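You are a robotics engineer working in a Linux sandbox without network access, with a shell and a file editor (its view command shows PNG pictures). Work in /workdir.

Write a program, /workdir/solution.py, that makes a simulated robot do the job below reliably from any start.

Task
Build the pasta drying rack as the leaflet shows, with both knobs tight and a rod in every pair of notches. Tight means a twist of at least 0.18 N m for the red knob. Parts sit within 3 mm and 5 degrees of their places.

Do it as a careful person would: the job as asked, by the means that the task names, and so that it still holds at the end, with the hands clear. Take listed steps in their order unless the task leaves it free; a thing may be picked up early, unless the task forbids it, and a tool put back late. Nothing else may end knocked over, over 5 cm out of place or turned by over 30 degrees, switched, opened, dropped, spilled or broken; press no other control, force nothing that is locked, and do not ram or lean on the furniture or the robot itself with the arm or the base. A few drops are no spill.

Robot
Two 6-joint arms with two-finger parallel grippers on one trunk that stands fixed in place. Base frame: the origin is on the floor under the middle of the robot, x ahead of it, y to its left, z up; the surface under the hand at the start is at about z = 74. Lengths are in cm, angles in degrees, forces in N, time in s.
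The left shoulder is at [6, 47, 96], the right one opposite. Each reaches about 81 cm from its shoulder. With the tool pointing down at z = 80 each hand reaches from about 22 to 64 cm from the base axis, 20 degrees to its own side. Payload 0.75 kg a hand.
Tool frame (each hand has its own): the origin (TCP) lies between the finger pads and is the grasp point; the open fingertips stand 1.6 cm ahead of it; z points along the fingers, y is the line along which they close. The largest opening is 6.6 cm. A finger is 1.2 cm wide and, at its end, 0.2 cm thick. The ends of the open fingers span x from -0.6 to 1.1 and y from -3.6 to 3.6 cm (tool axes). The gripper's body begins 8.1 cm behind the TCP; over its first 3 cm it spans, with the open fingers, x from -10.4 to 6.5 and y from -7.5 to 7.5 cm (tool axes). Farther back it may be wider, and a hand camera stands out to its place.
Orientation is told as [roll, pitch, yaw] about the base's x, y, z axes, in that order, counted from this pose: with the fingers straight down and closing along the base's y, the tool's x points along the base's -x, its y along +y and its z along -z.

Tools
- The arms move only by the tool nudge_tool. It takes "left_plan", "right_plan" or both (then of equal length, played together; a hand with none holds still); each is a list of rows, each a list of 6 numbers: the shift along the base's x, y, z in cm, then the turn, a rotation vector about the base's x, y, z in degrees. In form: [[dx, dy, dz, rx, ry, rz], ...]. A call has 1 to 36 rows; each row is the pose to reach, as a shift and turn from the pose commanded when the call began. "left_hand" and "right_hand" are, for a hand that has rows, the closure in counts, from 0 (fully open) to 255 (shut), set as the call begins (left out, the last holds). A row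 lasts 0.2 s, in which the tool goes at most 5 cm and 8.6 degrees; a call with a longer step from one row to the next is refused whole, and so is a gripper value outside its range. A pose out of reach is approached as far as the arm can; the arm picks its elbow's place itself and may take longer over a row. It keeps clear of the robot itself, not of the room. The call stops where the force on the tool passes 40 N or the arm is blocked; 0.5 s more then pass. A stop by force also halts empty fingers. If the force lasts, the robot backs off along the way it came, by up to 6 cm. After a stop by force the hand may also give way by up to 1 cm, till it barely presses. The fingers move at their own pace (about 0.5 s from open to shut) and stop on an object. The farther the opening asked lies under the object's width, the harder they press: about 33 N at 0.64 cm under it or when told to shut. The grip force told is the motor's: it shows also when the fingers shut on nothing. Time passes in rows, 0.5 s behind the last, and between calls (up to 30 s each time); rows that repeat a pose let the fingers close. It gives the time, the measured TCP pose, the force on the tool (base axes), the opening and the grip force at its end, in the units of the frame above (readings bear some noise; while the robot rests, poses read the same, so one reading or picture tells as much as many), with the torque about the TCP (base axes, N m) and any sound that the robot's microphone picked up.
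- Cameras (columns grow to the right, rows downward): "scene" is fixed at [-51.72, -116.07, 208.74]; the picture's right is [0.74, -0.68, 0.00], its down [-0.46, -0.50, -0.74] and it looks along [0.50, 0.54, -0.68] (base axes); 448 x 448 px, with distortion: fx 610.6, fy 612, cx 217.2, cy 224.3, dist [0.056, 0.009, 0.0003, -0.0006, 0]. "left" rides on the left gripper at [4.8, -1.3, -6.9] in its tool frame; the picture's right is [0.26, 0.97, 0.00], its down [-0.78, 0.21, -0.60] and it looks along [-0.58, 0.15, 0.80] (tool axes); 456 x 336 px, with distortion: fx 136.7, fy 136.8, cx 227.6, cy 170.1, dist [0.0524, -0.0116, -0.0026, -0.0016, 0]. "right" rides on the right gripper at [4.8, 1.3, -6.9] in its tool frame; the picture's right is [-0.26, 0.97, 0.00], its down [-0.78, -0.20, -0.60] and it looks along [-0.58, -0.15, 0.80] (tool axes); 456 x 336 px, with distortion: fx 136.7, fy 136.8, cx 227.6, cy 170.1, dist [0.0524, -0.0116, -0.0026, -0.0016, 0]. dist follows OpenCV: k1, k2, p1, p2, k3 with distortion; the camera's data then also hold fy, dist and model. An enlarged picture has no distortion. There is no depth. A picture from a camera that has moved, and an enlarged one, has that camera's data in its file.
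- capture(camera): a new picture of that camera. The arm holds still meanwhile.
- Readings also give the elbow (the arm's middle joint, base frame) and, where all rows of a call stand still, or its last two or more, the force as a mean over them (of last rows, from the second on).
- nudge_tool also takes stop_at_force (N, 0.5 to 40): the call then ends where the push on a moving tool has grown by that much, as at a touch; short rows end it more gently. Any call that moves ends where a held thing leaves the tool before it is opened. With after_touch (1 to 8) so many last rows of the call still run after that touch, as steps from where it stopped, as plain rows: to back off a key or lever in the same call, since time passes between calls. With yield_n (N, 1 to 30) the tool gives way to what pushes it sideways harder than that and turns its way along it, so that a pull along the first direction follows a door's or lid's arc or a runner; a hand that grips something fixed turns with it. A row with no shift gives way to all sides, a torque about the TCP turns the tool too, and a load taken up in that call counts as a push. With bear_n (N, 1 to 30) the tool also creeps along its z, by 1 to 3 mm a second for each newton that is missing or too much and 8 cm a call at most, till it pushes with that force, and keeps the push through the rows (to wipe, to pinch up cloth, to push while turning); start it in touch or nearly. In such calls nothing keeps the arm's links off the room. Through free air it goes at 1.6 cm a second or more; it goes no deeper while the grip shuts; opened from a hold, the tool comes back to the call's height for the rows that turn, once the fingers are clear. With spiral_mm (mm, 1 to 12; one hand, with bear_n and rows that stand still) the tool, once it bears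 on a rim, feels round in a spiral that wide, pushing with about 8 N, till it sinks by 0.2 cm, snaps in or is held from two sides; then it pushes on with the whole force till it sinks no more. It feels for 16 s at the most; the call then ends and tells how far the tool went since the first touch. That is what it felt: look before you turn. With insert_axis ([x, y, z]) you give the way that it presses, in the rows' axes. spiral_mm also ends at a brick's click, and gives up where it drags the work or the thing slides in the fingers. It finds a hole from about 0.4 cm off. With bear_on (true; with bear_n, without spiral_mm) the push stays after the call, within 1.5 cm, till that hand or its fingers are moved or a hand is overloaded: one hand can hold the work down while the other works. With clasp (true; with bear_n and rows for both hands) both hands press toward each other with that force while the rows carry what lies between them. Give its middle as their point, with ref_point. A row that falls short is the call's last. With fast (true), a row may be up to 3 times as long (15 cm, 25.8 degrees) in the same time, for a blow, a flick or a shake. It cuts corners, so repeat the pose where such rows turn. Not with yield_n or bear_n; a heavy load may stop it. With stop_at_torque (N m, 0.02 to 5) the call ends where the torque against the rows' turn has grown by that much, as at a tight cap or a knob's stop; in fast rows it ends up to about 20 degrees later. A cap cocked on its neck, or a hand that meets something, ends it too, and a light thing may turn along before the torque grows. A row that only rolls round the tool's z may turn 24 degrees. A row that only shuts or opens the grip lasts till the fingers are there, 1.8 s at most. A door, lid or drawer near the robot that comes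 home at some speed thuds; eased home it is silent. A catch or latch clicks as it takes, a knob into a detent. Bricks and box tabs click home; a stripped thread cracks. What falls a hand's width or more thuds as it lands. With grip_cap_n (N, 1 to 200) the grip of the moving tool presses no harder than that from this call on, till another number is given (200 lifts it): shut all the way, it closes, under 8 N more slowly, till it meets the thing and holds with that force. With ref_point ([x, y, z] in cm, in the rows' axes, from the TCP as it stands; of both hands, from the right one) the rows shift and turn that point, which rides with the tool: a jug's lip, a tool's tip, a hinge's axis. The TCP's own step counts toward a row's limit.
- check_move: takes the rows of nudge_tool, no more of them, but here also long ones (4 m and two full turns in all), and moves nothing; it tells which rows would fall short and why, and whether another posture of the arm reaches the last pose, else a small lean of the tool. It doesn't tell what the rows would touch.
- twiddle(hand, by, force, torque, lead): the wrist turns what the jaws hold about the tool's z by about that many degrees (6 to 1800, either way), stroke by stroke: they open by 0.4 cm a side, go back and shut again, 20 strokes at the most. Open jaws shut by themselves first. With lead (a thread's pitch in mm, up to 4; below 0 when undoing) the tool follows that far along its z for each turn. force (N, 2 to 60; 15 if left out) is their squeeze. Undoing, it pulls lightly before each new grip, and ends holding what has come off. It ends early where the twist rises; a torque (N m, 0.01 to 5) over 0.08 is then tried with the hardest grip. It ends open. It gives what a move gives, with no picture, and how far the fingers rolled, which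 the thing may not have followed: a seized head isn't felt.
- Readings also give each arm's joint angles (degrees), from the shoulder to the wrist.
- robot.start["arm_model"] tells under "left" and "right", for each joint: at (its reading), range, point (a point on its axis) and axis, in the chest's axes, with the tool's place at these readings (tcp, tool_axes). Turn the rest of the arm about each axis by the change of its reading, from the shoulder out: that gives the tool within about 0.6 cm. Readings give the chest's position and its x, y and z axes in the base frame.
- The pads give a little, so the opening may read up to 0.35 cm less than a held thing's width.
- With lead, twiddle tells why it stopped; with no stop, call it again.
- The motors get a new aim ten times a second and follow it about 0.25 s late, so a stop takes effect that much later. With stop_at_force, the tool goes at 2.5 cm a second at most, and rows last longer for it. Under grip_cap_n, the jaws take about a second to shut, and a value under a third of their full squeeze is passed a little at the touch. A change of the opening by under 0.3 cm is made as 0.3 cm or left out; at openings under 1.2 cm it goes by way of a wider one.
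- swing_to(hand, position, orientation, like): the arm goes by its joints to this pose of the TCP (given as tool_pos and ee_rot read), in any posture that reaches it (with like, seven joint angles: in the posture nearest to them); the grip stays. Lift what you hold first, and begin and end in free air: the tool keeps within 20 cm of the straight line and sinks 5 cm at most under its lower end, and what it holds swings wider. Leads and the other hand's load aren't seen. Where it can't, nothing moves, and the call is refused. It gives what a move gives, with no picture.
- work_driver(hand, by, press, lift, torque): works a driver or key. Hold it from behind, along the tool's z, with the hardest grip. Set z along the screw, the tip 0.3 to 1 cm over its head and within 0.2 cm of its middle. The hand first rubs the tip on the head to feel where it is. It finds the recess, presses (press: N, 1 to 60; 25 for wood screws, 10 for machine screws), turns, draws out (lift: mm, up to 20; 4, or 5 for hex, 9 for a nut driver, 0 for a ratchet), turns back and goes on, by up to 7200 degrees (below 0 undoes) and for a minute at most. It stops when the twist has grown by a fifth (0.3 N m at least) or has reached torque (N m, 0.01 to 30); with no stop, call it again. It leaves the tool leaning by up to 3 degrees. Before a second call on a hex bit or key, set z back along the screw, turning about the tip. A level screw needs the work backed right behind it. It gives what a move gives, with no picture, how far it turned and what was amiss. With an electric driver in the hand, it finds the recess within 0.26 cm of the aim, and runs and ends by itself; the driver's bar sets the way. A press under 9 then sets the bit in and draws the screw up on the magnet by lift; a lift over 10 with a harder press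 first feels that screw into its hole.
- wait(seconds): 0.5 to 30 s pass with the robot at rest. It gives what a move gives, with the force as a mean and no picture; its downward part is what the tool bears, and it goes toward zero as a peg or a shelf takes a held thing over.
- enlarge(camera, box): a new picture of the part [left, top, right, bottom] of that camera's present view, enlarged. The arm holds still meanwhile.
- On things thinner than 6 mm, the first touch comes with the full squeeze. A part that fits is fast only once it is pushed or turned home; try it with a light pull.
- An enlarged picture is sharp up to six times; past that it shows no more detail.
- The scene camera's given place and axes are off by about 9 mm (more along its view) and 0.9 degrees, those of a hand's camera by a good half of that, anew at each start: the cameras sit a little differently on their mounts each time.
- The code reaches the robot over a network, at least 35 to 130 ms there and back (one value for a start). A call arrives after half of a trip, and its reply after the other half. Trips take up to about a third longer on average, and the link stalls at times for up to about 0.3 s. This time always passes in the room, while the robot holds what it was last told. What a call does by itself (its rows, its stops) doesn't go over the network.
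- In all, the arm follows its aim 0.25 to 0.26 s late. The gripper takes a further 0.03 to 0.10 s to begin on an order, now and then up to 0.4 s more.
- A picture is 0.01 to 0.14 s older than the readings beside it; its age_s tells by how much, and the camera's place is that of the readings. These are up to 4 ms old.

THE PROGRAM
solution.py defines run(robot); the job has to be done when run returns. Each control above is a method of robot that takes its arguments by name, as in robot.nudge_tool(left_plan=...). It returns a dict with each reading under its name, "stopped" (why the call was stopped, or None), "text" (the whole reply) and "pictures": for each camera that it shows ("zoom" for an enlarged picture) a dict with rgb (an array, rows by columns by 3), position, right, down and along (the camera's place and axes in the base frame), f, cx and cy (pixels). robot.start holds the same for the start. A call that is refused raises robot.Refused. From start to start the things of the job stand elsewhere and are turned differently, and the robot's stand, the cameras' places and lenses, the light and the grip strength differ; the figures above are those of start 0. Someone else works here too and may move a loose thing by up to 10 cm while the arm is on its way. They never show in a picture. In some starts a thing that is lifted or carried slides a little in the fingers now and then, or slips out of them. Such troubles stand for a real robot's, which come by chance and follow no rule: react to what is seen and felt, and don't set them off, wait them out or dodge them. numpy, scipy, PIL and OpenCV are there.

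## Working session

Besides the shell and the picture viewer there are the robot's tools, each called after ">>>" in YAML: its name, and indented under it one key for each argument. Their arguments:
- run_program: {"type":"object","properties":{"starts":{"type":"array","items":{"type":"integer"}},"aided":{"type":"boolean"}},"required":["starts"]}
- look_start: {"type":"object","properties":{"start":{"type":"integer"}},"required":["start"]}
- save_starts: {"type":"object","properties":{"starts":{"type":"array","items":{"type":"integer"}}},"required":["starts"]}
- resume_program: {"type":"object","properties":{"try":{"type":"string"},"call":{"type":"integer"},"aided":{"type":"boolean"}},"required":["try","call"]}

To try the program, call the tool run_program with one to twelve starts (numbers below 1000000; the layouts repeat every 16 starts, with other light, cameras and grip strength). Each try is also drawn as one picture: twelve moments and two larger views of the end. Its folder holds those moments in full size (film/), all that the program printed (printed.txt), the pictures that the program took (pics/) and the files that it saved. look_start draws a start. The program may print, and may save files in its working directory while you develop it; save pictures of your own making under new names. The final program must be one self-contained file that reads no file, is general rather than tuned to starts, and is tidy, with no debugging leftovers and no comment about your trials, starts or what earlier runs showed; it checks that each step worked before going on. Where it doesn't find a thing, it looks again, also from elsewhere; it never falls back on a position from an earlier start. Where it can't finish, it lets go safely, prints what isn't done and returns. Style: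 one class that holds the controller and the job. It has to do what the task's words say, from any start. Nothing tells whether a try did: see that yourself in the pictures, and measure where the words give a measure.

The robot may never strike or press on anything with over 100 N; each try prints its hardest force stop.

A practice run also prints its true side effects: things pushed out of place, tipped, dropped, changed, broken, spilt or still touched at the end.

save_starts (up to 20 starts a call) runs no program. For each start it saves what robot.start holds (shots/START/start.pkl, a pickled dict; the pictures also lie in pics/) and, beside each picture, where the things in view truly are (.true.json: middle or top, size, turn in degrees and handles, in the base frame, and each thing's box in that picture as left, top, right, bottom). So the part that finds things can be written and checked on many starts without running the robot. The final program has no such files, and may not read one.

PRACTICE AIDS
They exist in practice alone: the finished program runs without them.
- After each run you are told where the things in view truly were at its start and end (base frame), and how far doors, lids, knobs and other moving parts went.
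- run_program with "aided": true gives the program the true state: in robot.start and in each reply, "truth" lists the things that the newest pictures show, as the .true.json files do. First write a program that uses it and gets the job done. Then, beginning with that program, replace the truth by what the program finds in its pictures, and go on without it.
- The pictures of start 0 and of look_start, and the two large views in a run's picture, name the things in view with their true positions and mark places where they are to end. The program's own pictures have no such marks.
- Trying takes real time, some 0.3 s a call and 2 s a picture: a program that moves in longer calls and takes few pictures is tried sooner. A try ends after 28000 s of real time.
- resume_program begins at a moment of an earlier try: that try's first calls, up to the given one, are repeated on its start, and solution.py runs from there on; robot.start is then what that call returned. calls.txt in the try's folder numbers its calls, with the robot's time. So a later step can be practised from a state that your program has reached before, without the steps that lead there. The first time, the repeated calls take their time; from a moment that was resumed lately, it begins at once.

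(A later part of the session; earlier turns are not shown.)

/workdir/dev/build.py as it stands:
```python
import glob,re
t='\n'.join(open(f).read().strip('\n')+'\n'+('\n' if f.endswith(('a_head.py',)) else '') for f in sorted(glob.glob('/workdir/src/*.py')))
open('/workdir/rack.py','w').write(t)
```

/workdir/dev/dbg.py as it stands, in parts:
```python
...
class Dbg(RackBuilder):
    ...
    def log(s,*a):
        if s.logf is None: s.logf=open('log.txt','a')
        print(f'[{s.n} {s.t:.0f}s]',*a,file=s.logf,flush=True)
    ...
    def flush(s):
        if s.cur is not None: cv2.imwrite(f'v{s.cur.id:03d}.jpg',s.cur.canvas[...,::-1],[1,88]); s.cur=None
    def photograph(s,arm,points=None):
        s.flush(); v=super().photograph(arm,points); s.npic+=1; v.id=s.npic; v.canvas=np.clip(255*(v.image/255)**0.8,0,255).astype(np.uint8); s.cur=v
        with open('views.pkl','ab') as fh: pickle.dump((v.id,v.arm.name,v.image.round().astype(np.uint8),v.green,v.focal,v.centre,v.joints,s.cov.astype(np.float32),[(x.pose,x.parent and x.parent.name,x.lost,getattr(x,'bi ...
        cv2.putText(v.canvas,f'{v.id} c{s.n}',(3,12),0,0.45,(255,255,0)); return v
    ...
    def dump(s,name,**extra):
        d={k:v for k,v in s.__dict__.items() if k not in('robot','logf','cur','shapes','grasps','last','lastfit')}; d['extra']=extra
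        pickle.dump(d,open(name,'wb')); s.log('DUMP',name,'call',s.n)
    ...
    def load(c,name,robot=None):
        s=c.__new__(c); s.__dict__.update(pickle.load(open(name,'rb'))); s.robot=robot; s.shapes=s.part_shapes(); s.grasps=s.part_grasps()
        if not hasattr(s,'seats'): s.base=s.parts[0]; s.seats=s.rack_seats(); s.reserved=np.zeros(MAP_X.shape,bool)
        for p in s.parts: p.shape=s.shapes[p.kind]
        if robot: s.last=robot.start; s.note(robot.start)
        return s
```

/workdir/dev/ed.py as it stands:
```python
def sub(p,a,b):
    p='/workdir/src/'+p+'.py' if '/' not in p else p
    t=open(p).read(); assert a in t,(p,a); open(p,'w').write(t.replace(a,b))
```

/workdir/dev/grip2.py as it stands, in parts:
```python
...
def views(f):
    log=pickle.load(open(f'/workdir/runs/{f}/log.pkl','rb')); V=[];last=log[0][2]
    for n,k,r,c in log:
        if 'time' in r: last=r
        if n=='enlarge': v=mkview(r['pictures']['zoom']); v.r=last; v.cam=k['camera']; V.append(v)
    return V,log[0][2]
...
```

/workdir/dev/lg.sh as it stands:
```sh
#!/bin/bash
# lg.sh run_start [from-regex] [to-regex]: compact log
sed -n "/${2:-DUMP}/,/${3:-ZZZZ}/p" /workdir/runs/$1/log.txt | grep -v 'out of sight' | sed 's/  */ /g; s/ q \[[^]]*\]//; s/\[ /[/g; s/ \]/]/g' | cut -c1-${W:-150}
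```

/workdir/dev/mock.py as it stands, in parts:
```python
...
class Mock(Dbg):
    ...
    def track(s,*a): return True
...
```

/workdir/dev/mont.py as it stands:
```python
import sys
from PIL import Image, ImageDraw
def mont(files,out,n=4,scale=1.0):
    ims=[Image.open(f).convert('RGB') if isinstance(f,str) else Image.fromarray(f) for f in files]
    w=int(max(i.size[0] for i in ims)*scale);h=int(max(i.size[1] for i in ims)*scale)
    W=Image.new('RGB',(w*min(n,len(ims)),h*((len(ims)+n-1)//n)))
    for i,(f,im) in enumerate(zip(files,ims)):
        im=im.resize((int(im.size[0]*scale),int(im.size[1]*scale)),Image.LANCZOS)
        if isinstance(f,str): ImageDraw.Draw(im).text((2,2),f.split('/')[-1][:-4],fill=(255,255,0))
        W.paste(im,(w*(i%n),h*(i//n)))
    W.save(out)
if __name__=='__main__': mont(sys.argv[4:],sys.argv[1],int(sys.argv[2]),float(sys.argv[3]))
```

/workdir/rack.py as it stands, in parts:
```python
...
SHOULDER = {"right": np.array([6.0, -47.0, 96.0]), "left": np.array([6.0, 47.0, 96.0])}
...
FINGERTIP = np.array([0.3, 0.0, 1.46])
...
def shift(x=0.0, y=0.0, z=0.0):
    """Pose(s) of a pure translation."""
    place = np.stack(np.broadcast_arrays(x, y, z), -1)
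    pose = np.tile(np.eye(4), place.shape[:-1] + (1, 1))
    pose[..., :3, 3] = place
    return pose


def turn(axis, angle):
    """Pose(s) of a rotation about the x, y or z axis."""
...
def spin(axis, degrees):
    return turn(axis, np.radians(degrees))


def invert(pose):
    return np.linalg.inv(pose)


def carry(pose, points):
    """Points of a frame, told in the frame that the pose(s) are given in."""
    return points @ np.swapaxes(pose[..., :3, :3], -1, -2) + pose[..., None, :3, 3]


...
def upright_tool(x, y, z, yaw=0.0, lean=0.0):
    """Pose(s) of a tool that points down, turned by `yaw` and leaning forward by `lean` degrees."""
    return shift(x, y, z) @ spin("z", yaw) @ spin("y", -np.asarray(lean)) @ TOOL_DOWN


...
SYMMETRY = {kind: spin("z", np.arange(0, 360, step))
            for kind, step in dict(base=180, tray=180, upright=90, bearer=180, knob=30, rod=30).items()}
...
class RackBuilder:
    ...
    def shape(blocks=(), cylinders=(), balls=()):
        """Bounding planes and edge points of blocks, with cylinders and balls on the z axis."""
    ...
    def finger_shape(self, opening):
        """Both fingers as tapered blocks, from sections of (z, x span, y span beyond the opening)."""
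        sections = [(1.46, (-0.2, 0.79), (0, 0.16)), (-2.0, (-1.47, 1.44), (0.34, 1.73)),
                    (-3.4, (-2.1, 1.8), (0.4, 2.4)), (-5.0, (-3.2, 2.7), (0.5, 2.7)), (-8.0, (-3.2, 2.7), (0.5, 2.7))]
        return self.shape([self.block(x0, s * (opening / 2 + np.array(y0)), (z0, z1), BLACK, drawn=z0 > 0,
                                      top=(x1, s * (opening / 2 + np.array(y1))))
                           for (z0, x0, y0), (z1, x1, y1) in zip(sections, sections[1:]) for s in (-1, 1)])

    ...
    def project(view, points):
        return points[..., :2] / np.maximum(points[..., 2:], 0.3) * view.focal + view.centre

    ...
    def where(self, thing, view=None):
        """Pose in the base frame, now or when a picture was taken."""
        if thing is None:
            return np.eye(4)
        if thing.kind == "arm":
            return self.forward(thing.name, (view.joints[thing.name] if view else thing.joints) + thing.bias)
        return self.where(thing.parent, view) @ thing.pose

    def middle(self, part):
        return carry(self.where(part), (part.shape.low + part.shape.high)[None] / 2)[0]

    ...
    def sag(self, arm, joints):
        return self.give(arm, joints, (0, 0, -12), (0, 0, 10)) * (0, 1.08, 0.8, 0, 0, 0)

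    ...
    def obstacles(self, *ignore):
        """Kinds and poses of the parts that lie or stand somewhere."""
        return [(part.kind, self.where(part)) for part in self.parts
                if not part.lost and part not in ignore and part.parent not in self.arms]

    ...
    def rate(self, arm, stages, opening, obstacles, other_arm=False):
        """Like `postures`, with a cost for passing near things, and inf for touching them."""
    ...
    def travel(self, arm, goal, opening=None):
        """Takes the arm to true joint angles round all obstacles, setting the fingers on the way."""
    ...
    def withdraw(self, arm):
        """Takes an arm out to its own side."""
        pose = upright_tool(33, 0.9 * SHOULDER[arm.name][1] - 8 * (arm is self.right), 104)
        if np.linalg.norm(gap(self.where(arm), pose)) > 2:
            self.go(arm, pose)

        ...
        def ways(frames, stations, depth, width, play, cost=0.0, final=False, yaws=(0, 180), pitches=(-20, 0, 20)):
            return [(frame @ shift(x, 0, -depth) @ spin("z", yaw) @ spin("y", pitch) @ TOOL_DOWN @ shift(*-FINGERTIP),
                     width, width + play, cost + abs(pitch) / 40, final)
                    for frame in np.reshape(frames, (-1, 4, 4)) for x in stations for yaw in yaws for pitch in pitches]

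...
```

```bash
cd /workdir; grep -n -E 'SETBACK|FILL' runs/013_start8/log.txt | cut -c1-170;  W=170 dev/lg.sh 013_start8 'FILLED tray' 'SETBACK'| head -70
```

```text
197:[103 114s] FILL tray
227:[125 136s] FILLED tray 1 [ 0.    0.2  -0.22  0.13 -0.24  0.49]
229:[125 136s] FILL upright
242:[133 148s] SETBACK upright 1 slipped out of the right hand ['build', 'fill', 'fetch', 'pick', 'raise_by', 'glide', 'drive', 'play', 'drop']
313:[154 172s] FILL upright
327:[163 186s] SETBACK upright 1 slipped out of the right hand ['build', 'fill', 'fetch', 'pick', 'raise_by', 'glide', 'drive', 'play', 'drop']
399:[184 210s] FILL upright
432:[207 238s] FILLED upright 1 [ 0.03 -0.05 -0.01 -0.34 -0.17 -0.11]
434:[207 238s] FILL upright
469:[231 265s] FILLED upright 2 [-0.02 -0.02 -0.    0.08 -0.08  0.01]
471:[231 265s] FILL bearer
508:[253 291s] FILLED bearer 2 [ 0.07  0.03  0.07 -0.07 -0.24 -0.01]
510:[253 291s] FILL bearer
547:[277 318s] FILLED bearer 1 [ 0.02  0.02  0.1  -0.29 -0.28  0.15]
549:[277 318s] FILL knob
614:[317 358s] SETBACK base 1 is not where it was ['build', 'fill', 'fit_part', 'mislay']
668:[338 381s] FILL knob
678:[342 387s] SETBACK base 1 is not where it was ['build', 'fill', 'fit_part', 'mislay']
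731:[363 410s] FILL knob
799:[418 459s] SETBACK knob 2 could not be brought into the right hand ['build', 'fill', 'fetch']
859:[439 482s] FILL knob
931:[494 528s] SETBACK knob 2 could not be brought into the right hand ['build', 'fill', 'fetch']
[125 136s] FILLED tray 1 [0. 0.2 -0.22 0.13 -0.24 0.49]
[125 136s] DUMP f01.pkl call 125
[125 136s] FILL upright
[125 136s] GRASP right upright 1 4
[126 142s] drive right 17 5.9s at [38.94 -51.12 81.62] miss [-0.28 -0.15 -0.16 0.08 1.23 0.29] F [6.7, 1.1, -3.6] o 4.62
[127 143s] drive right 1 1.0s at [38.54 -51.27 81.38] miss [0.12 -0. 0.08 0.21 -0.33 -0.13] F [-3.8, -0.1, 1.4] o 4.62
[127 143s] settled True [0.12 0. 0.08 0.21 -0.33 -0.13]
[128 143s] v 47 upright 1 OK q=0.87/0.50 n=211 d [-0.04 -0.13 0.06 0.16 -0.04 0.03]
[129 144s] drive right 2 1.3s at [38.47 -52.15 78.9] miss [0.08 0.04 0.22 0.11 -0.13 0.25] F [1.6, -0.2, 3.0] o 4.62
[129 144s] settled True [0.09 0.04 0.22 0.11 -0.13 0.25]
[130 144s] v 48 upright 1 OK q=0.86/0.51 n=184 d [-0.03 -0.02 0.01 0.03 -0.09 -0.]
[131 145s] drive right 3 1.3s at [38.5 -53.44 75.93] miss [0.03 0.08 -0.08 0.16 0.05 0.03] F [1.3, 0.7, 2.9] o 4.62
[131 145s] settled True [0.03 0.09 -0.08 0.16 0.05 0.03]
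[132 146s] gripped 2.52
[133 148s] REPLY nudge_tool ['stopped in row 4 (right hand): the held thing left the tool; the commanded pose is now the measured one']
[133 148s] SETBACK upright 1 slipped out of the right hand ['build', 'fill', 'fetch', 'pick', 'raise_by', 'glide', 'drive', 'play', 'drop']
```

```bash
cd /workdir; W=170 dev/lg.sh 013_start8 '277 318s. FILL knob' 'SETBACK'| tail -42; echo; W=170 dev/lg.sh 013_start9 'FILL knob' 'SETBACK'| tail -30
```

```text
[295 338s] v 100 knob 2 OK q=0.81/0.50 n=64 d [0.01 -0. -0.07 0.1 -0.03 0.]
[296 339s] drive right 2 1.3s at [34.1 -18.76 79.36] miss [0.02 0.05 0.1 -0.19 -0.11 -0.05] F [0.9, 1.9, 3.5] o 4.86
[296 339s] settled True [0.02 0.05 0.1 -0.19 -0.11 -0.05]
[297 339s] v 101 knob 2 OK q=0.68/0.40 n=78 d [-0. -0.02 -0.05 0.06 -0.03 0.01]
[298 340s] drive right 3 1.3s at [33.98 -18.78 75.86] miss [0.11 0.05 0.1 -0.12 0.04 0.34] F [1.5, 1.7, 3.1] o 4.86
[298 340s] settled True [0.12 0.04 0.1 -0.12 0.04 0.34]
[299 341s] gripped 2.86
[300 343s] drive right 5 1.4s at [33.88 -18.91 81.78] miss [0.06 0.12 0.02 0.47 -0.1 -0.12] F [-0.9, -0.2, -4.8] o 2.86
[301 343s] v 102 knob 2 OK q=0.73/0.50 n=72 d [0.03 0.11 -0.12 1.36 -0.82 0.02]
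[302 346s] drive right 23 2.9s at [52.71 -34.2 101.29] miss [0.05 -0.09 -0.1 -0.37 0.29 0.18] F [-10.0, -2.6, -3.7] o 2.86
[303 347s] drive right 3 1.2s at [55.16 -34.34 99.01] miss [0.09 -0.07 0.05 0.19 -0.3 0.09] F [-11.4, -3.3, -2.8] o 2.86
[304 347s] v 103 knob 2 OK q=0.56/0.47 n=68 d [-0. -0.03 -0.05 -0.25 -0.03 0.01]
[304 347s] v 103 bearer 2 OK q=0.85/0.61 n=121 d [0.08 0.09 0.09 -0.06 -0.1 0.11]
[304 347s] v 103 upright 2 OK q=0.85/0.50 n=29 d [-0.01 -0.06 0. -0.07 0.01 0.02]
[304 347s] v 103 upright 1 OK q=0.64/0.50 n=37 d [-0.02 -0.06 -0.01 0.05 0. -0.04]
[304 347s] v 103 tray 1 OK q=0.81/0.52 n=271 d [-0.15 -0.03 -0. 0. 0.26 -0.05]
[304 347s] v 103 base 1 OK q=0.85/0.52 n=136 d [0.06 -0.02 0.06 -0.01 0.08 0.05]
[305 349s] drive right 2 1.9s at [53.08 -34.39 98.5] miss [-0.32 0.05 -0. -0.06 0.09 0.04] F [12.3, 3.3, 2.3] o 2.86
[306 350s] drive right 1 0.8s at [52.74 -34.41 98.53] miss [0.03 0.07 -0.03 -0.08 0.16 0.] F [11.8, 2.5, 1.7] o 2.86
[306 350s] settled True [0.02 0.07 -0.03 -0.08 0.16 0.]
[307 350s] v 104 knob 2 OK q=0.57/0.45 n=67 d [0. -0.04 -0.06 -0.34 -0.1 0.]
[307 350s] v 104 bearer 2 OK q=0.83/0.53 n=94 d [-0.02 -0.04 -0.06 -0.06 -0.25 0.03]
[307 350s] v 104 upright 2 OK q=0.87/0.50 n=40 d [-0.01 0.03 0. -0.01 0. -0.02]
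[307 350s] v 104 tray 1 OK q=0.66/0.44 n=221 d [-0.04 0.03 -0.02 0.07 0.03 0.07]
[307 350s] v 104 base 1 OK q=0.80/0.51 n=105 d [0.02 0.02 -0.01 0.02 -0.03 0.04]
[308 351s] drive right 1 1.2s at [52.67 -34.24 98.46] miss [0.11 -0.08 0.04 0.03 -0.08 -0.13] F [-10.2, -3.2, -2.7] o 2.86
[309 352s] drive right 1 0.8s at [52.69 -34.23 98.54] miss [0.09 -0.09 -0.04 0.09 -0.1 -0.16] F [-10.3, -2.3, -2.5] o 2.86
[310 352s] drive right 1 0.8s at [52.93 -34.32 98.51] miss [-0.14 -0.01 -0.01 -0.17 -0.03 0.1] F [-9.1, -2.9, -2.9] o 2.86
[311 353s] drive right 1 0.7s at [52.83 -34.36 98.53] miss [-0.05 0.03 -0.03 0.16 0.18 0.16] F [13.0, 2.9, 1.9] o 2.86
[311 353s] settled True [-0.05 0.04 -0.03 0.16 0.18 0.16]
[312 354s] drive right 1 1.0s at [52.93 -34.29 97.95] miss [-0.15 -0.04 -0.75 -0.23 0.88 -0.38] F [6.3, 1.1, 14.7] o 2.86
[314 356s] pushed 1.5 [52.96 -34.29 97.95] [1.3, -0.2, 13.5]
[314 356s] LOWERED False [0.21 0.04 0.77 0.31 -1.14 0.39]
[315 357s] drive right 2 1.0s at [52.85 -34.28 99.27] miss [0.11 -0.01 0.41 0.12 -0.45 -0.45] F [-0.1, 0.8, -6.8] o 2.86
[316 358s] drive right 2 1.1s at [55.3 -34.31 99.88] miss [-0.02 -0.13 -0.83 -0.48 1.05 -0.06] F [-10.2, -3.2, -0.3] o 2.86
[317 358s] v 105 knob 2 OK q=0.62/0.48 n=68 d [0. -0.02 -0.03 2.15 -0.05 0.01]
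[317 358s] v 105 bearer 2 BAD q=0.13/0.04 n=113 d [-0.04 -0.02 -0.08 0.02 -0.15 -0.09]
[317 358s] v 105 upright 2 OK q=0.86/0.50 n=28 d [-0.01 -0.06 0. -0.05 0.01 0.04]
[317 358s] v 105 upright 1 BAD q=0.00/0.01 n=36 d [0. -0. 0. 0. 0. -0.]
[317 358s] v 105 tray 1 OK q=0.78/0.51 n=271 d [-0.11 -0.07 -0.03 -0.05 0.13 -0.11]
[317 358s] v 105 base 1 OK q=0.65/0.16 n=135 d [-0. -0.03 0.02 -0.05 0.02 0.04]
[317 358s] SETBACK base 1 is not where it was ['build', 'fill', 'fit_part', 'mislay']

[343 464s] v 111 tray 1 OK q=0.65/0.44 n=167 d [-0. 0.1 0.03 0.14 0.03 -0.13]
[343 464s] v 111 base 1 OK q=0.79/0.52 n=137 d [0.01 -0.08 -0.07 -0.1 -0.08 -0.02]
[344 465s] drive right 2 1.8s at [43.92 -16.5 98.43] miss [-0.15 0.07 0.13 0.08 -0.24 0.35] F [9.7, 8.3, 2.1] o 2.88
[345 466s] drive right 1 0.8s at [43.77 -16.44 98.54] miss [0. 0.01 0.02 0.14 0.19 0.06] F [10.0, 8.3, 2.3] o 2.88
[345 466s] settled True [-0.01 0.02 0.02 0.14 0.19 0.06]
[346 466s] v 112 knob 2 OK q=0.67/0.50 n=60 d [-0.01 -0.03 -0.03 -0.42 0.05 0.01]
[346 466s] v 112 bearer 1 OK q=0.85/0.51 n=108 d [0.03 -0.02 -0.02 -0.02 0.08 0.03]
[346 466s] v 112 upright 2 OK q=0.86/0.50 n=47 d [-0.03 -0.04 0.01 -0.08 0.02 0.01]
[346 466s] v 112 tray 1 OK q=0.86/0.50 n=172 d [-0.05 -0.07 -0. -0.02 0.05 0.01]
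[346 466s] v 112 base 1 OK q=0.81/0.52 n=139 d [0.01 -0.04 -0.03 -0.05 -0.05 -0.05]
[346 466s] settled True [-0.01 0.03 0.02 0.13 0.4 0.11]
[347 468s] drive right 1 1.6s at [43.83 -16.45 97.78] miss [-0.06 0.03 -0.53 -0.27 0.36 -0.25] F [-1.9, -1.9, 7.4] o 2.88
[349 470s] pushed 1.5 [43.88 -16.42 97.77] [-3.6, -2.3, 8.1]
[349 470s] LOWERED False [0.11 0.01 0.54 0.51 -0.34 0.14]
[350 471s] drive right 2 1.1s at [43.86 -16.5 99.51] miss [0.02 0.07 -0.02 0.05 -0.35 -0.09] F [-0.8, -0.6, -5.1] o 2.85
[351 472s] drive right 2 1.3s at [46.33 -16.38 99.7] miss [-0.07 -0.23 -0.65 -0.91 0.81 -0.24] F [-8.0, -5.6, 2.4] o 2.85
[352 472s] v 113 knob 2 OK q=0.65/0.50 n=62 d [-0. -0.1 -0.02 1.72 0.1 0.02]
[352 472s] v 113 bearer 1 BAD q=0.25/0.20 n=133 d [0.05 0.02 0.01 0.02 -0.07 0.07]
[352 472s] v 113 upright 2 OK q=0.87/0.50 n=19 d [-0. 0.05 0. -0.01 0. -0.06]
[352 472s] v 113 upright 1 BAD q=0.03/0.03 n=71 d [0.01 -0. -0. 0. 0. -0.01]
[352 472s] v 113 tray 1 OK q=0.68/0.48 n=259 d [-0.01 0.13 0.06 0.14 0.06 -0.13]
[352 472s] v 113 base 1 OK q=0.78/0.51 n=136 d [0.01 -0.08 -0.05 -0.09 -0.05 -0.02]
[352 472s] SETBACK base 1 is not where it was ['build', 'fill', 'fit_part', 'mislay']
[373 498s] FILL knob
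[374 501s] drive left 5 3.0s at [32.99 42.17 103.88] miss [0.01 0.13 0.12 -0.18 -0.23 -0.06] F [5.5, -1.5, 3.0] o 6.6
[375 504s] REPLY nudge_tool ['heard: thud, thud, thud']
[375 504s] drive right 27 2.9s at [47.3 -26.13 101.28] miss [0.1 0.1 0.05 -0.31 -0.61 -0.15] F [-7.4, -4.2, -2.8] o 2.85
[376 505s] drive right 3 1.3s at [49.68 -26.8 99.33] miss [0.06 -0.11 -0.09 0.03 0.13 0.41] F [-7.9, -3.9, -2.5] o 2.85
[377 505s] v 124 knob 2 BAD q=0.38/0.20 n=64 d [-0.2 -0.59 0.08 7.31 7.09 0.01]
[377 505s] SETBACK knob 2 does not show in the right hand ['build', 'fill', 'fit_part', 'look_at_seat', 'in_hand']
```

```bash
cd /workdir; cat dev/ed.py dev/mock.py; python3 - <<'E'
import sys; sys.path.insert(0,'dev')
from ed import sub
sub('f_motion',"""                arm.aim = arm.joints + (0 if reply["stopped"] else self.sag(arm, arm.joints))
                arm.trim = np.zeros(6)
""","""                arm.aim = arm.joints + (0 if reply["stopped"] else self.sag(arm, arm.joints))
""")
sub('f_motion',"aims.append(joints + self.sag(arm, joints) + arm.lag + arm.trim)","aims.append(joints + self.sag(arm, joints) + arm.lag)")
sub('f_motion',"arm.trim = np.clip(arm.trim + before - arm.joints, -0.03, 0.03)","arm.aim = arm.aim - np.clip(before - arm.joints, -0.04, 0.04)  # the next rows make up for the miss")
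sub('b_init',"arm.bias, arm.lag, arm.trim, arm.load = np.zeros(6), np.zeros(6), np.zeros(6), None","arm.bias, arm.lag, arm.load = np.zeros(6), np.zeros(6), None")
sub('i_grasp','ways(round_knob, (0,), 0.6, 3.0, 2.0, 0, True, pitches=(0,))','ways(round_knob, (-FINGERTIP[0],), 0.6, 3.0, 2.0, 0, True, yaws=(0,), pitches=(0,))')
sub('i_grasp','+ ways(round_knob, (0,), 0.6, 3.0, 2.0, 1, pitches=(-20, 20))','+ ways(round_knob, (0,), 0.6, 3.0, 2.0, 1, yaws=(0,), pitches=(-20, 20))')
sub('i_grasp','ways(round_knob @ spin("x", 180), (0,), 0.3, 3.0, 2.0, 2)','ways(round_knob @ spin("x", 180), (0,), 0.3, 3.0, 2.0, 2, yaws=(0,))')
sub('i_grasp','round_knob = spin("z", np.arange(0, 180, 30)) @ shift(z=1.1)','round_knob = SYMMETRY["knob"] @ shift(z=1.1)')
E
python3 dev/build.py
cat > solution.py <<'E'
import sys; sys.path.insert(0,'/workdir/dev')
from dbg import *
def closeup(b,arm,point,name,size,leans,dist=3,yaws=np.arange(-90,91,15),dirn=None):
    yaw,lean,back=[a.ravel() for a in np.meshgrid(yaws,leans,[0,2,4,7])]
    heading=np.degrees(np.arctan2(*(point-SHOULDER[arm.name])[1::-1]))
    poses=upright_tool(*point,heading+yaw,lean)@shift(-2.5,0,-dist-back)
    joints,cost=b.rate(arm,[poses,poses@shift(z=0.5)],6.6,b.obstacles())
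    cost=cost+back/2-lean/5+(0 if dirn is None else 20*(1-np.abs(np.cos(np.radians(heading+yaw-dirn)))))
    b.log('CLOSEUP',name,cost.min(),lean[cost.argmin()],back[cost.argmin()])
    if not np.isfinite(cost.min()): return
    b.travel(arm,joints[0,cost.argmin()],6.6)
    v=b.photograph(arm)
    for p in b.parts:
        if np.linalg.norm(b.middle(p)-point)<16 and p.kind!='knob': b.track(v,p,0.02,0.1)
    pts=point+size*np.array([(x,y,z) for x in(-1,1) for y in(-1,1) for z in(-1,1)])
    v=b.photograph(arm,pts); cv2.imwrite(f'c_{name}.png',v.image[...,::-1]); b.log('VIEW',name,v.id)
def run(robot):
    b=Dbg.load('/workdir/runs/013_start15/f05.pkl',robot)
    try:
        for a in b.arms: a.aim=a.aim-a.trim
        k=[p for p in b.parts if p.kind=='knob']
        s=b.seats[3]; W=b.where(s.part); d=np.degrees(np.arctan2(W[1,1],W[0,1]))
        for i in (3,4):
            W=b.where(b.seats[i].part)
            closeup(b,b.right,carry(W,np.array([(0,0,1.9)]))[0],f'stud{i}',1.5,(60,75,90,105),dirn=d)
            closeup(b,b.right,carry(W,np.array([(4.6,0,1.3)]))[0],f'notch{i}',2.2,(60,75,90,105),dirn=d)
        for i in (0,1): closeup(b,b.right,b.middle(k[i]),f'knob{i}',1.6,(30,45,55,65,75))
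        b.withdraw(b.right)
        r=[p for p in b.parts if p.kind=='rod']
        e=[carry(b.where(p),np.array([(0,0,z)]))[0] for p in r for z in(-14,14)]
        e.sort(key=lambda p:np.linalg.norm(p[:2]-(40,40)))
        closeup(b,b.left,e[0],'bead0',1.6,(30,45,55,65,75))
        closeup(b,b.left,e[1],'bead1',1.6,(0,))
        b.dump('e.pkl')
    except Exception: b.log(traceback.format_exc()); print('EXC')
    b.flush()
E
```

```text
def sub(p,a,b):
    p='/workdir/src/'+p+'.py' if '/' not in p else p
    t=open(p).read(); assert a in t,(p,a); open(p,'w').write(t.replace(a,b))
from dbg import *
class Mock(Dbg):
    grip=0; rows=0
    def call(s,tool,**k): s.n+=1; return {'stopped':'x','text':''}
    def play(s,arm,aims,**o):
        s.n+=1; s.t+=0.5+0.2*len(aims); s.last={a.name+'_wrist_force':0 for a in s.arms}
        c=o.get(arm.name+'_hand')
        if c is not None: arm.opening=s.grip if c==255 else 6.6*(1-c/255)
        q=aims[-1]-arm.lag-arm.trim
        for _ in range(3): j=q-s.sag(arm,q if _==0 else j)
        if c is None or len(aims)>1: arm.joints=j
        arm.aim=aims[-1]; return True
    def close_on(s,arm,part,index): s.grip=s.grasps[part.kind].width[index]; super().close_on(arm,part,index)
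    def photograph(s,arm,points=None): s.npic+=1; s.n+=1
    def measure(s,v,t): return True
    def track(s,*a): return True
    def dump(s,*a,**k): pass
if __name__=='__main__':
    Dbg.__init__(Mock.__new__(Mock),SimpleNamespace(start=pickle.load(open('/workdir/shots/0/start.pkl','rb'))))
    for d in sys.argv[1:]:
        os.chdir('/workdir/runs/'+d); b=Mock.load('stock.pkl'); b.logf=open('mock.txt','w'); t=time.time(); b.t=0
        try:
            b.prepare_site()
            for seat in b.seats: b.fill(seat)
            r='ok'
        except Exception: r=traceback.format_exc()[-400:]
        L=open('mock.txt').read()
        print(d,r,f'cpu {time.time()-t:.0f}s sim {b.t:.0f}s calls {b.n} pics {b.npic} grasps',L.count('GRASP'),'lays',L.count('LAY'),'slides',L.count('SLIDE'),flush=True)
```

>>> resume_program:
  try: "013_start15"
  call: 202

```text
start 15: the program ran to its end; ended at 314 s after 30 calls; force stops 0; side effects: none; picture: runs/014_start15/film.png
truly, at the start (base frame, cm): rack base middle [47.7, -10.3, 75.5], turned -49.0 degrees; flour tray middle [46.6, -49.5, 74.9], turned -147.0 degrees; square upright middle [38.4, -29.8, 75.3], turned -86.0 degrees; notched bearer middle [25.7, -4.0, 74.9], turned -87.0 degrees; square upright middle [39.1, -36.0, 75.3], turned -87.0 degrees; notched bearer middle [30.8, -11.0, 74.9], turned -90.0 degrees; drying rod middle [45.3, 46.9, 74.7], turned 148.0 degrees; drying rod middle [41.2, 29.3, 75.6], turned 8.0 degrees; drying rod middle [41.7, 26.1, 75.6], turned 8.0 degrees; drying rod middle [42.1, 23.0, 75.6], turned 8.0 degrees; drying rod middle [42.6, 19.8, 75.6], turned 8.0 degrees; drying rod middle [43.1, 16.6, 75.6], turned 8.0 degrees; drying rod middle [43.5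, 13.5, 75.6], turned 8.0 degrees; drying rod middle [44.0, 10.3, 75.6], turned 8.0 degrees; red knob middle [28.0, -43.9, 75.1], turned 127.0 degrees; red knob middle [29.4, -51.7, 75.1], turned 135.0 degrees
truly, at the end (base frame, cm): rack base middle [42.4, -15.6, 75.5], turned -62.0 degrees; flour tray middle [42.4, -15.6, 77.5], turned 119.0 degrees; square upright middle [36.9, -5.4, 85.4], turned -61.0 degrees; notched bearer middle [47.9, -25.7, 94.5], turned -152.0 degrees; square upright middle [47.9, -25.7, 85.4], turned -62.0 degrees; notched bearer middle [37.0, -5.4, 94.5], turned -151.0 degrees; drying rod middle [45.3, 46.9, 74.7], turned 148.0 degrees; drying rod middle [41.2, 29.3, 75.6], turned 8.0 degrees; drying rod middle [41.7, 26.1, 75.6], turned 8.0 degrees; drying rod middle [42.1, 23.0, 75.6], turned 8.0 degrees; drying rod middle [42.6, 19.8, 75.6], turned 8.0 degrees; drying rod middle [43.1, 16.6, 75.6], turned 8.0 degrees; drying rod middle [43.5, 13.5, 75.6], turned 8.0 degrees; drying rod middle [44.0, 10.3, 75.6], turned 8.0 degrees; red knob middle [28.0, -43.9, 75.1], turned 127.0 degrees; red knob middle [29.4, -51.7, 75.1], turned 135.0 degrees
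[ WARN:0@906.428] global loadsave.cpp:1063 imwrite_ Unsupported depth image for selected encoder is fallbacked to CV_8U.
```

```bash
cd /workdir; sed -i 's/-arm.lag-arm.trim/-arm.lag/' dev/mock.py; grep -E 'CLOSEUP|VIEW|REPLY' runs/014_start15/log.txt | cut -c1-200; grep drive runs/014_start15/log.txt | sed 's/  */ /g' | cut -c1-120; python3 dev/mont.py /tmp/m.png 3 1.0 runs/014_start15/c_*.png
```

```text
[202 250s] CLOSEUP stud3 -16.102429491905703 105 0
[205 255s] VIEW stud3 60
[205 255s] CLOSEUP notch3 -14.299440895628457 75 0
[210 268s] VIEW notch3 62
[210 268s] CLOSEUP stud4 -18.798861755980955 105 0
[213 272s] VIEW stud4 64
[213 272s] CLOSEUP notch4 -18.286955127896828 105 0
[216 273s] VIEW notch4 66
[216 273s] CLOSEUP knob0 -11.883011272357626 65 0
[220 286s] VIEW knob0 68
[220 286s] CLOSEUP knob1 -11.915458422838823 65 0
[223 293s] VIEW knob1 70
[224 296s] REPLY nudge_tool ["right hand out of reach, approached as far as the arm can: row 12 (row 12: the arm can't take that pose from this posture; short by 3.0 cm and 8.0 degrees)"]
[225 300s] CLOSEUP bead0 -11.98886230635596 65 0
[226 303s] REPLY nudge_tool ["left hand out of reach, approached as far as the arm can: row 13 (row 13: the arm can't take that pose from this posture; short by 2.8 cm and 8.0 degrees)"]
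[229 306s] VIEW bead0 72
[229 306s] CLOSEUP bead1 0.18946698695775172 0 0
[232 313s] VIEW bead1 74
[203 255s] drive right 31 5.0s at [33.86 -3.38 96.91] miss [ 0.11 -0.16 0.24 0.34 -0.63 0.08] q [-0.18 -0.45 0.63 -0.26 
[206 258s] drive right 3 3.9s at [33.92 -3.43 99.77] miss [-0.02 0.04 0.1 0.4 0.04 -0.32] q [-0. 0.2 -0.82 0.11 0.22 -0.
[208 268s] drive right 49 9.4s at [33.66 -9.98 98.39] miss [ 0.09 0.08 -0.22 0.55 -0.27 0.55] q [-0.03 0.78 -0.5 0.12 0.
[211 272s] drive right 22 3.7s at [ 48.58 -29.37 97.28] miss [-0.12 -0.05 -0.21 -0.31 -0.32 -0.12] q [-0.11 -0.05 0.35 -
[214 273s] drive right 5 1.8s at [ 44.45 -31.57 96.4 ] miss [-0.05 -0.03 0.05 0.1 0.13 -0.03] q [-0.04 -0.09 0.18 0.07 0
[218 286s] drive right 57 12.4s at [ 27.77 -45.79 78.44] miss [-0.05 0.03 0.19 -0.08 -0.25 0.17] q [ 0.02 -0.5 0.25 -0.1
[221 293s] drive right 46 6.8s at [ 29.01 -50.38 78.95] miss [ 0.21 0.09 -0.32 0.6 -1.09 -0.37] q [-0.19 0.37 -0.39 -0.2
[224 296s] drive right 46 3.9s FAILED at [ 48.96 -41.53 88.12] miss [-15.96 -8.77 15.88 -22.23 37.59 45.33] q [-14.43 -2
[225 300s] drive right 21 3.3s at [ 33.31 -50.31 104.88] miss [-0.31 0.01 -0.88 -0.88 0.81 0.13] q [ 0.65 -0.01 1.68 -0.
[226 303s] drive left 38 3.6s FAILED at [49.06 29.69 90.78] miss [-15.98 23.03 -12.75 59.82 12.19 48.38] q [ -5.8 29.33 
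[227 306s] drive left 21 3.1s at [32.83 52.98 77.2 ] miss [ 0.24 -0.26 0.83 0. -1.04 -0.58] q [-0.53 -1.75 0.53 0.01 -0.
[230 313s] drive left 39 6.9s at [57.02 36.6 77.8 ] miss [-0.24 0.25 -0.14 0.11 -0.06 -0.68] q [ 0.17 -0.4 1.1 0.14 -0.7
```

View /tmp/m.png

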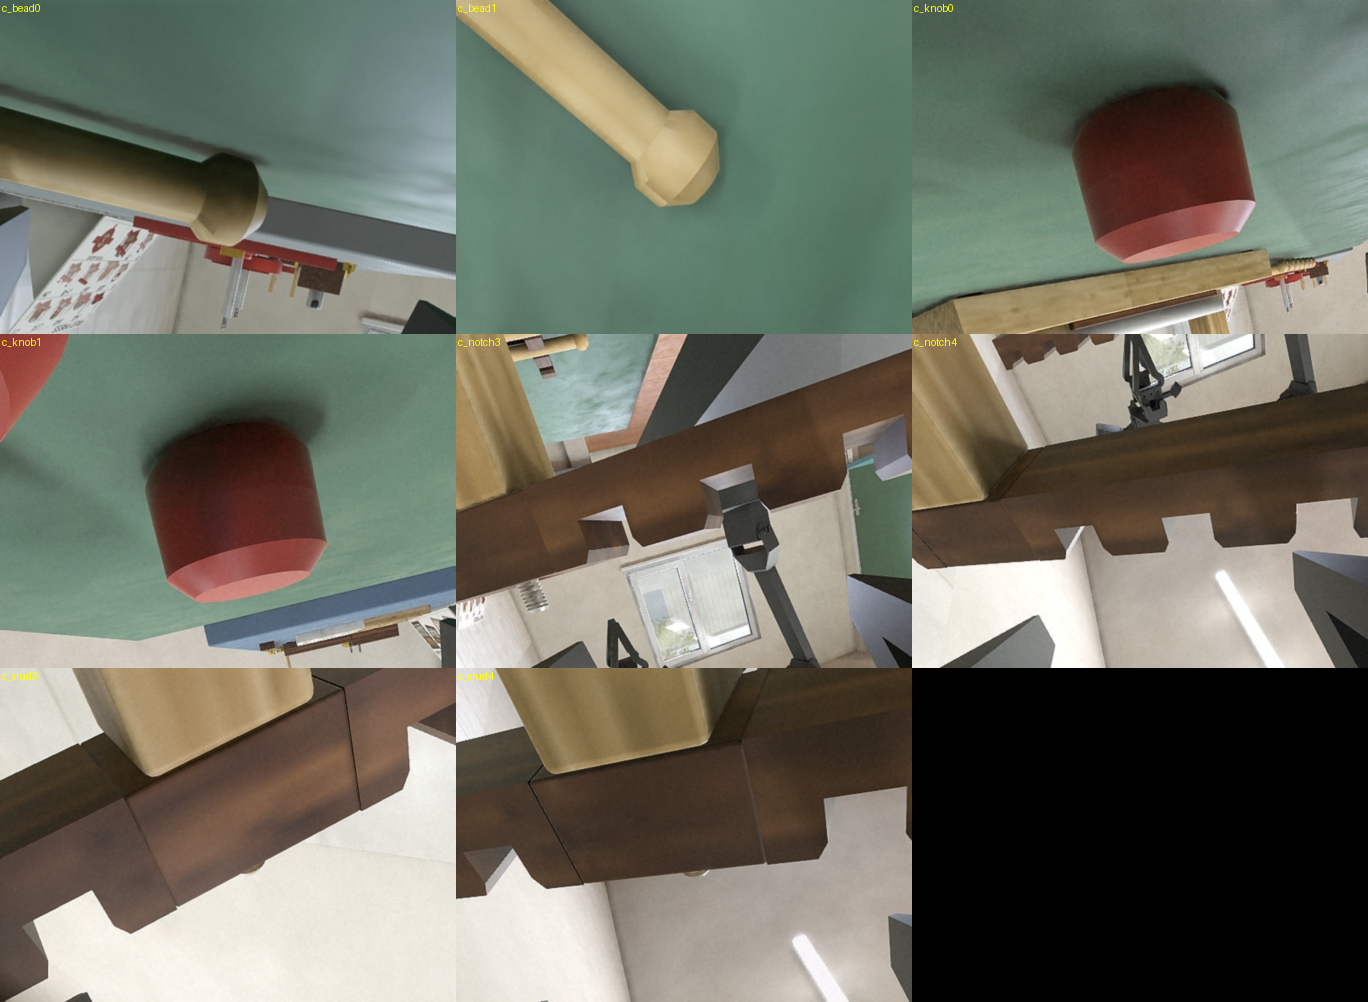

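```bash
cd /workdir; cat > dev/views.py <<'E'
from dbg import *
def load_views(d):
    out={}
    with open(f'/workdir/runs/{d}/views.pkl','rb') as f:
        while True:
            try: v=pickle.load(f); out[v[0]]=v
            except EOFError: return out
def restore(b,rec):
    id,arm,image,green,focal,centre,joints,cov,states=rec
    by={t.name:t for t in b.things}
    for t,(pose,parent,lost,bias,opening) in zip(b.things,states):
        t.pose=pose; t.parent=by.get(parent); t.lost=lost
        if t.kind=='arm': t.bias=bias; t.opening=opening; t.shape=b.finger_shape(opening); t.joints=joints[t.name]
    for a in b.arms: a.load=next((p for p in b.parts if p.parent is a),None)
    b.cov=cov.astype(float)
    v=SimpleNamespace(arm=by[arm],image=image.astype(np.float32),green=green,focal=focal,centre=centre,joints=joints,size=np.array(image.shape[1::-1]),id=id,canvas=np.clip(255*(image/255)**0.8,0,255).astype(np.uint8))
    return v
def rectify(b,v,frame,xr,zr,ppc=100,step=0.5):
    X,Z=np.meshgrid(np.arange(*xr,1/ppc),np.arange(zr[1],zr[0],-1/ppc))
    P=np.stack([X,0*X,Z],-1)
    px=b.project(v,carry(invert(b.where(v.arm.camera,v))@frame,P)).astype(np.float32)
    im=cv2.remap(v.canvas,px,None,cv2.INTER_CUBIC)
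    for x in np.arange(np.ceil(xr[0]/step)*step,xr[1],step):
        c=int((x-xr[0])*ppc); im[::4,c]=(0,255,255); cv2.putText(im,f'{x:g}',(c+1,10),0,0.33,(255,255,0))
    for z in np.arange(np.ceil(zr[0]/step)*step,zr[1],step):
        r=min(int((zr[1]-z)*ppc),len(im)-1); im[r,::4]=(0,255,255); cv2.putText(im,f'{z:g}',(0,r-1),0,0.33,(255,255,0))
    return im[...,::-1]
E
cd dev; python3 - <<'E'
from views import *
V=load_views('014_start15'); b=Dbg.load('/workdir/runs/014_start15/e.pkl'); b.logf=open('/dev/null','w')
by={t.name:t for t in b.things}
ims=[]
for vid,s in ((62,3),(66,4)):
    v=restore(b,V[vid]); p=b.seats[s].part; W=b.where(p); eye=carry(invert(W),b.where(v.arm.camera,v)[None,:3,3])[0]
    cv2.imwrite(f'/tmp/r{vid}.png',rectify(b,v,W@shift(y=1.3*np.sign(eye[1])),(0.5,7.2),(-0.4,3)))
v=restore(b,V[62]); p=b.seats[3].part; W=b.where(p); eye=carry(invert(W),b.where(v.arm.camera,v)[None,:3,3])[0]
cv2.imwrite(f'/tmp/r63.png',rectify(b,v,W@turn('z',np.arctan2(eye[1],eye[0])+np.pi/2),(-2,2),(0.5,3.9))); print(eye)
for vid,n in ((68,'knob 1'),(70,'knob 2')):
    v=restore(b,V[vid]); W=b.where(by[n]); eye=carry(invert(W),b.where(v.arm.camera,v)[None,:3,3])[0]; print(eye)
    cv2.imwrite(f'/tmp/r{vid}.png',rectify(b,v,W@turn('z',np.arctan2(eye[1],eye[0])+np.pi/2),(-2,2),(-0.6,2.8)))
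v=restore(b,V[74]); C=b.where(v.arm.camera,v)
p=min([p for p in b.parts if p.kind=='rod'],key=lambda p:b.middle(p)[2]); W=b.where(p); eye=carry(invert(W),C[None,:3,3])[0]; print(eye)
cv2.imwrite(f'/tmp/r74.png',rectify(b,v,W@spin('x',0 if eye[2]>0 else 180)@turn('z',np.arctan2(eye[1]*np.sign(eye[2]),eye[0])+np.pi/2),(-2,2),(12,15.4)))
a=np.hstack([cv2.imread(f'/tmp/r{i}.png') for i in (62,66)]); c=np.hstack([cv2.imread(f'/tmp/r{i}.png')[:340,30:365] for i in (63,68,70,74)])
cv2.imwrite('/tmp/m.png',np.vstack([a[:,:1340],c]))
E
```

```text
[ 6.8  10.08  2.2 ]
[-2.61 -9.69  3.23]
[0.55 9.89 3.64]
[-10.45  -1.51 -11.79]
```

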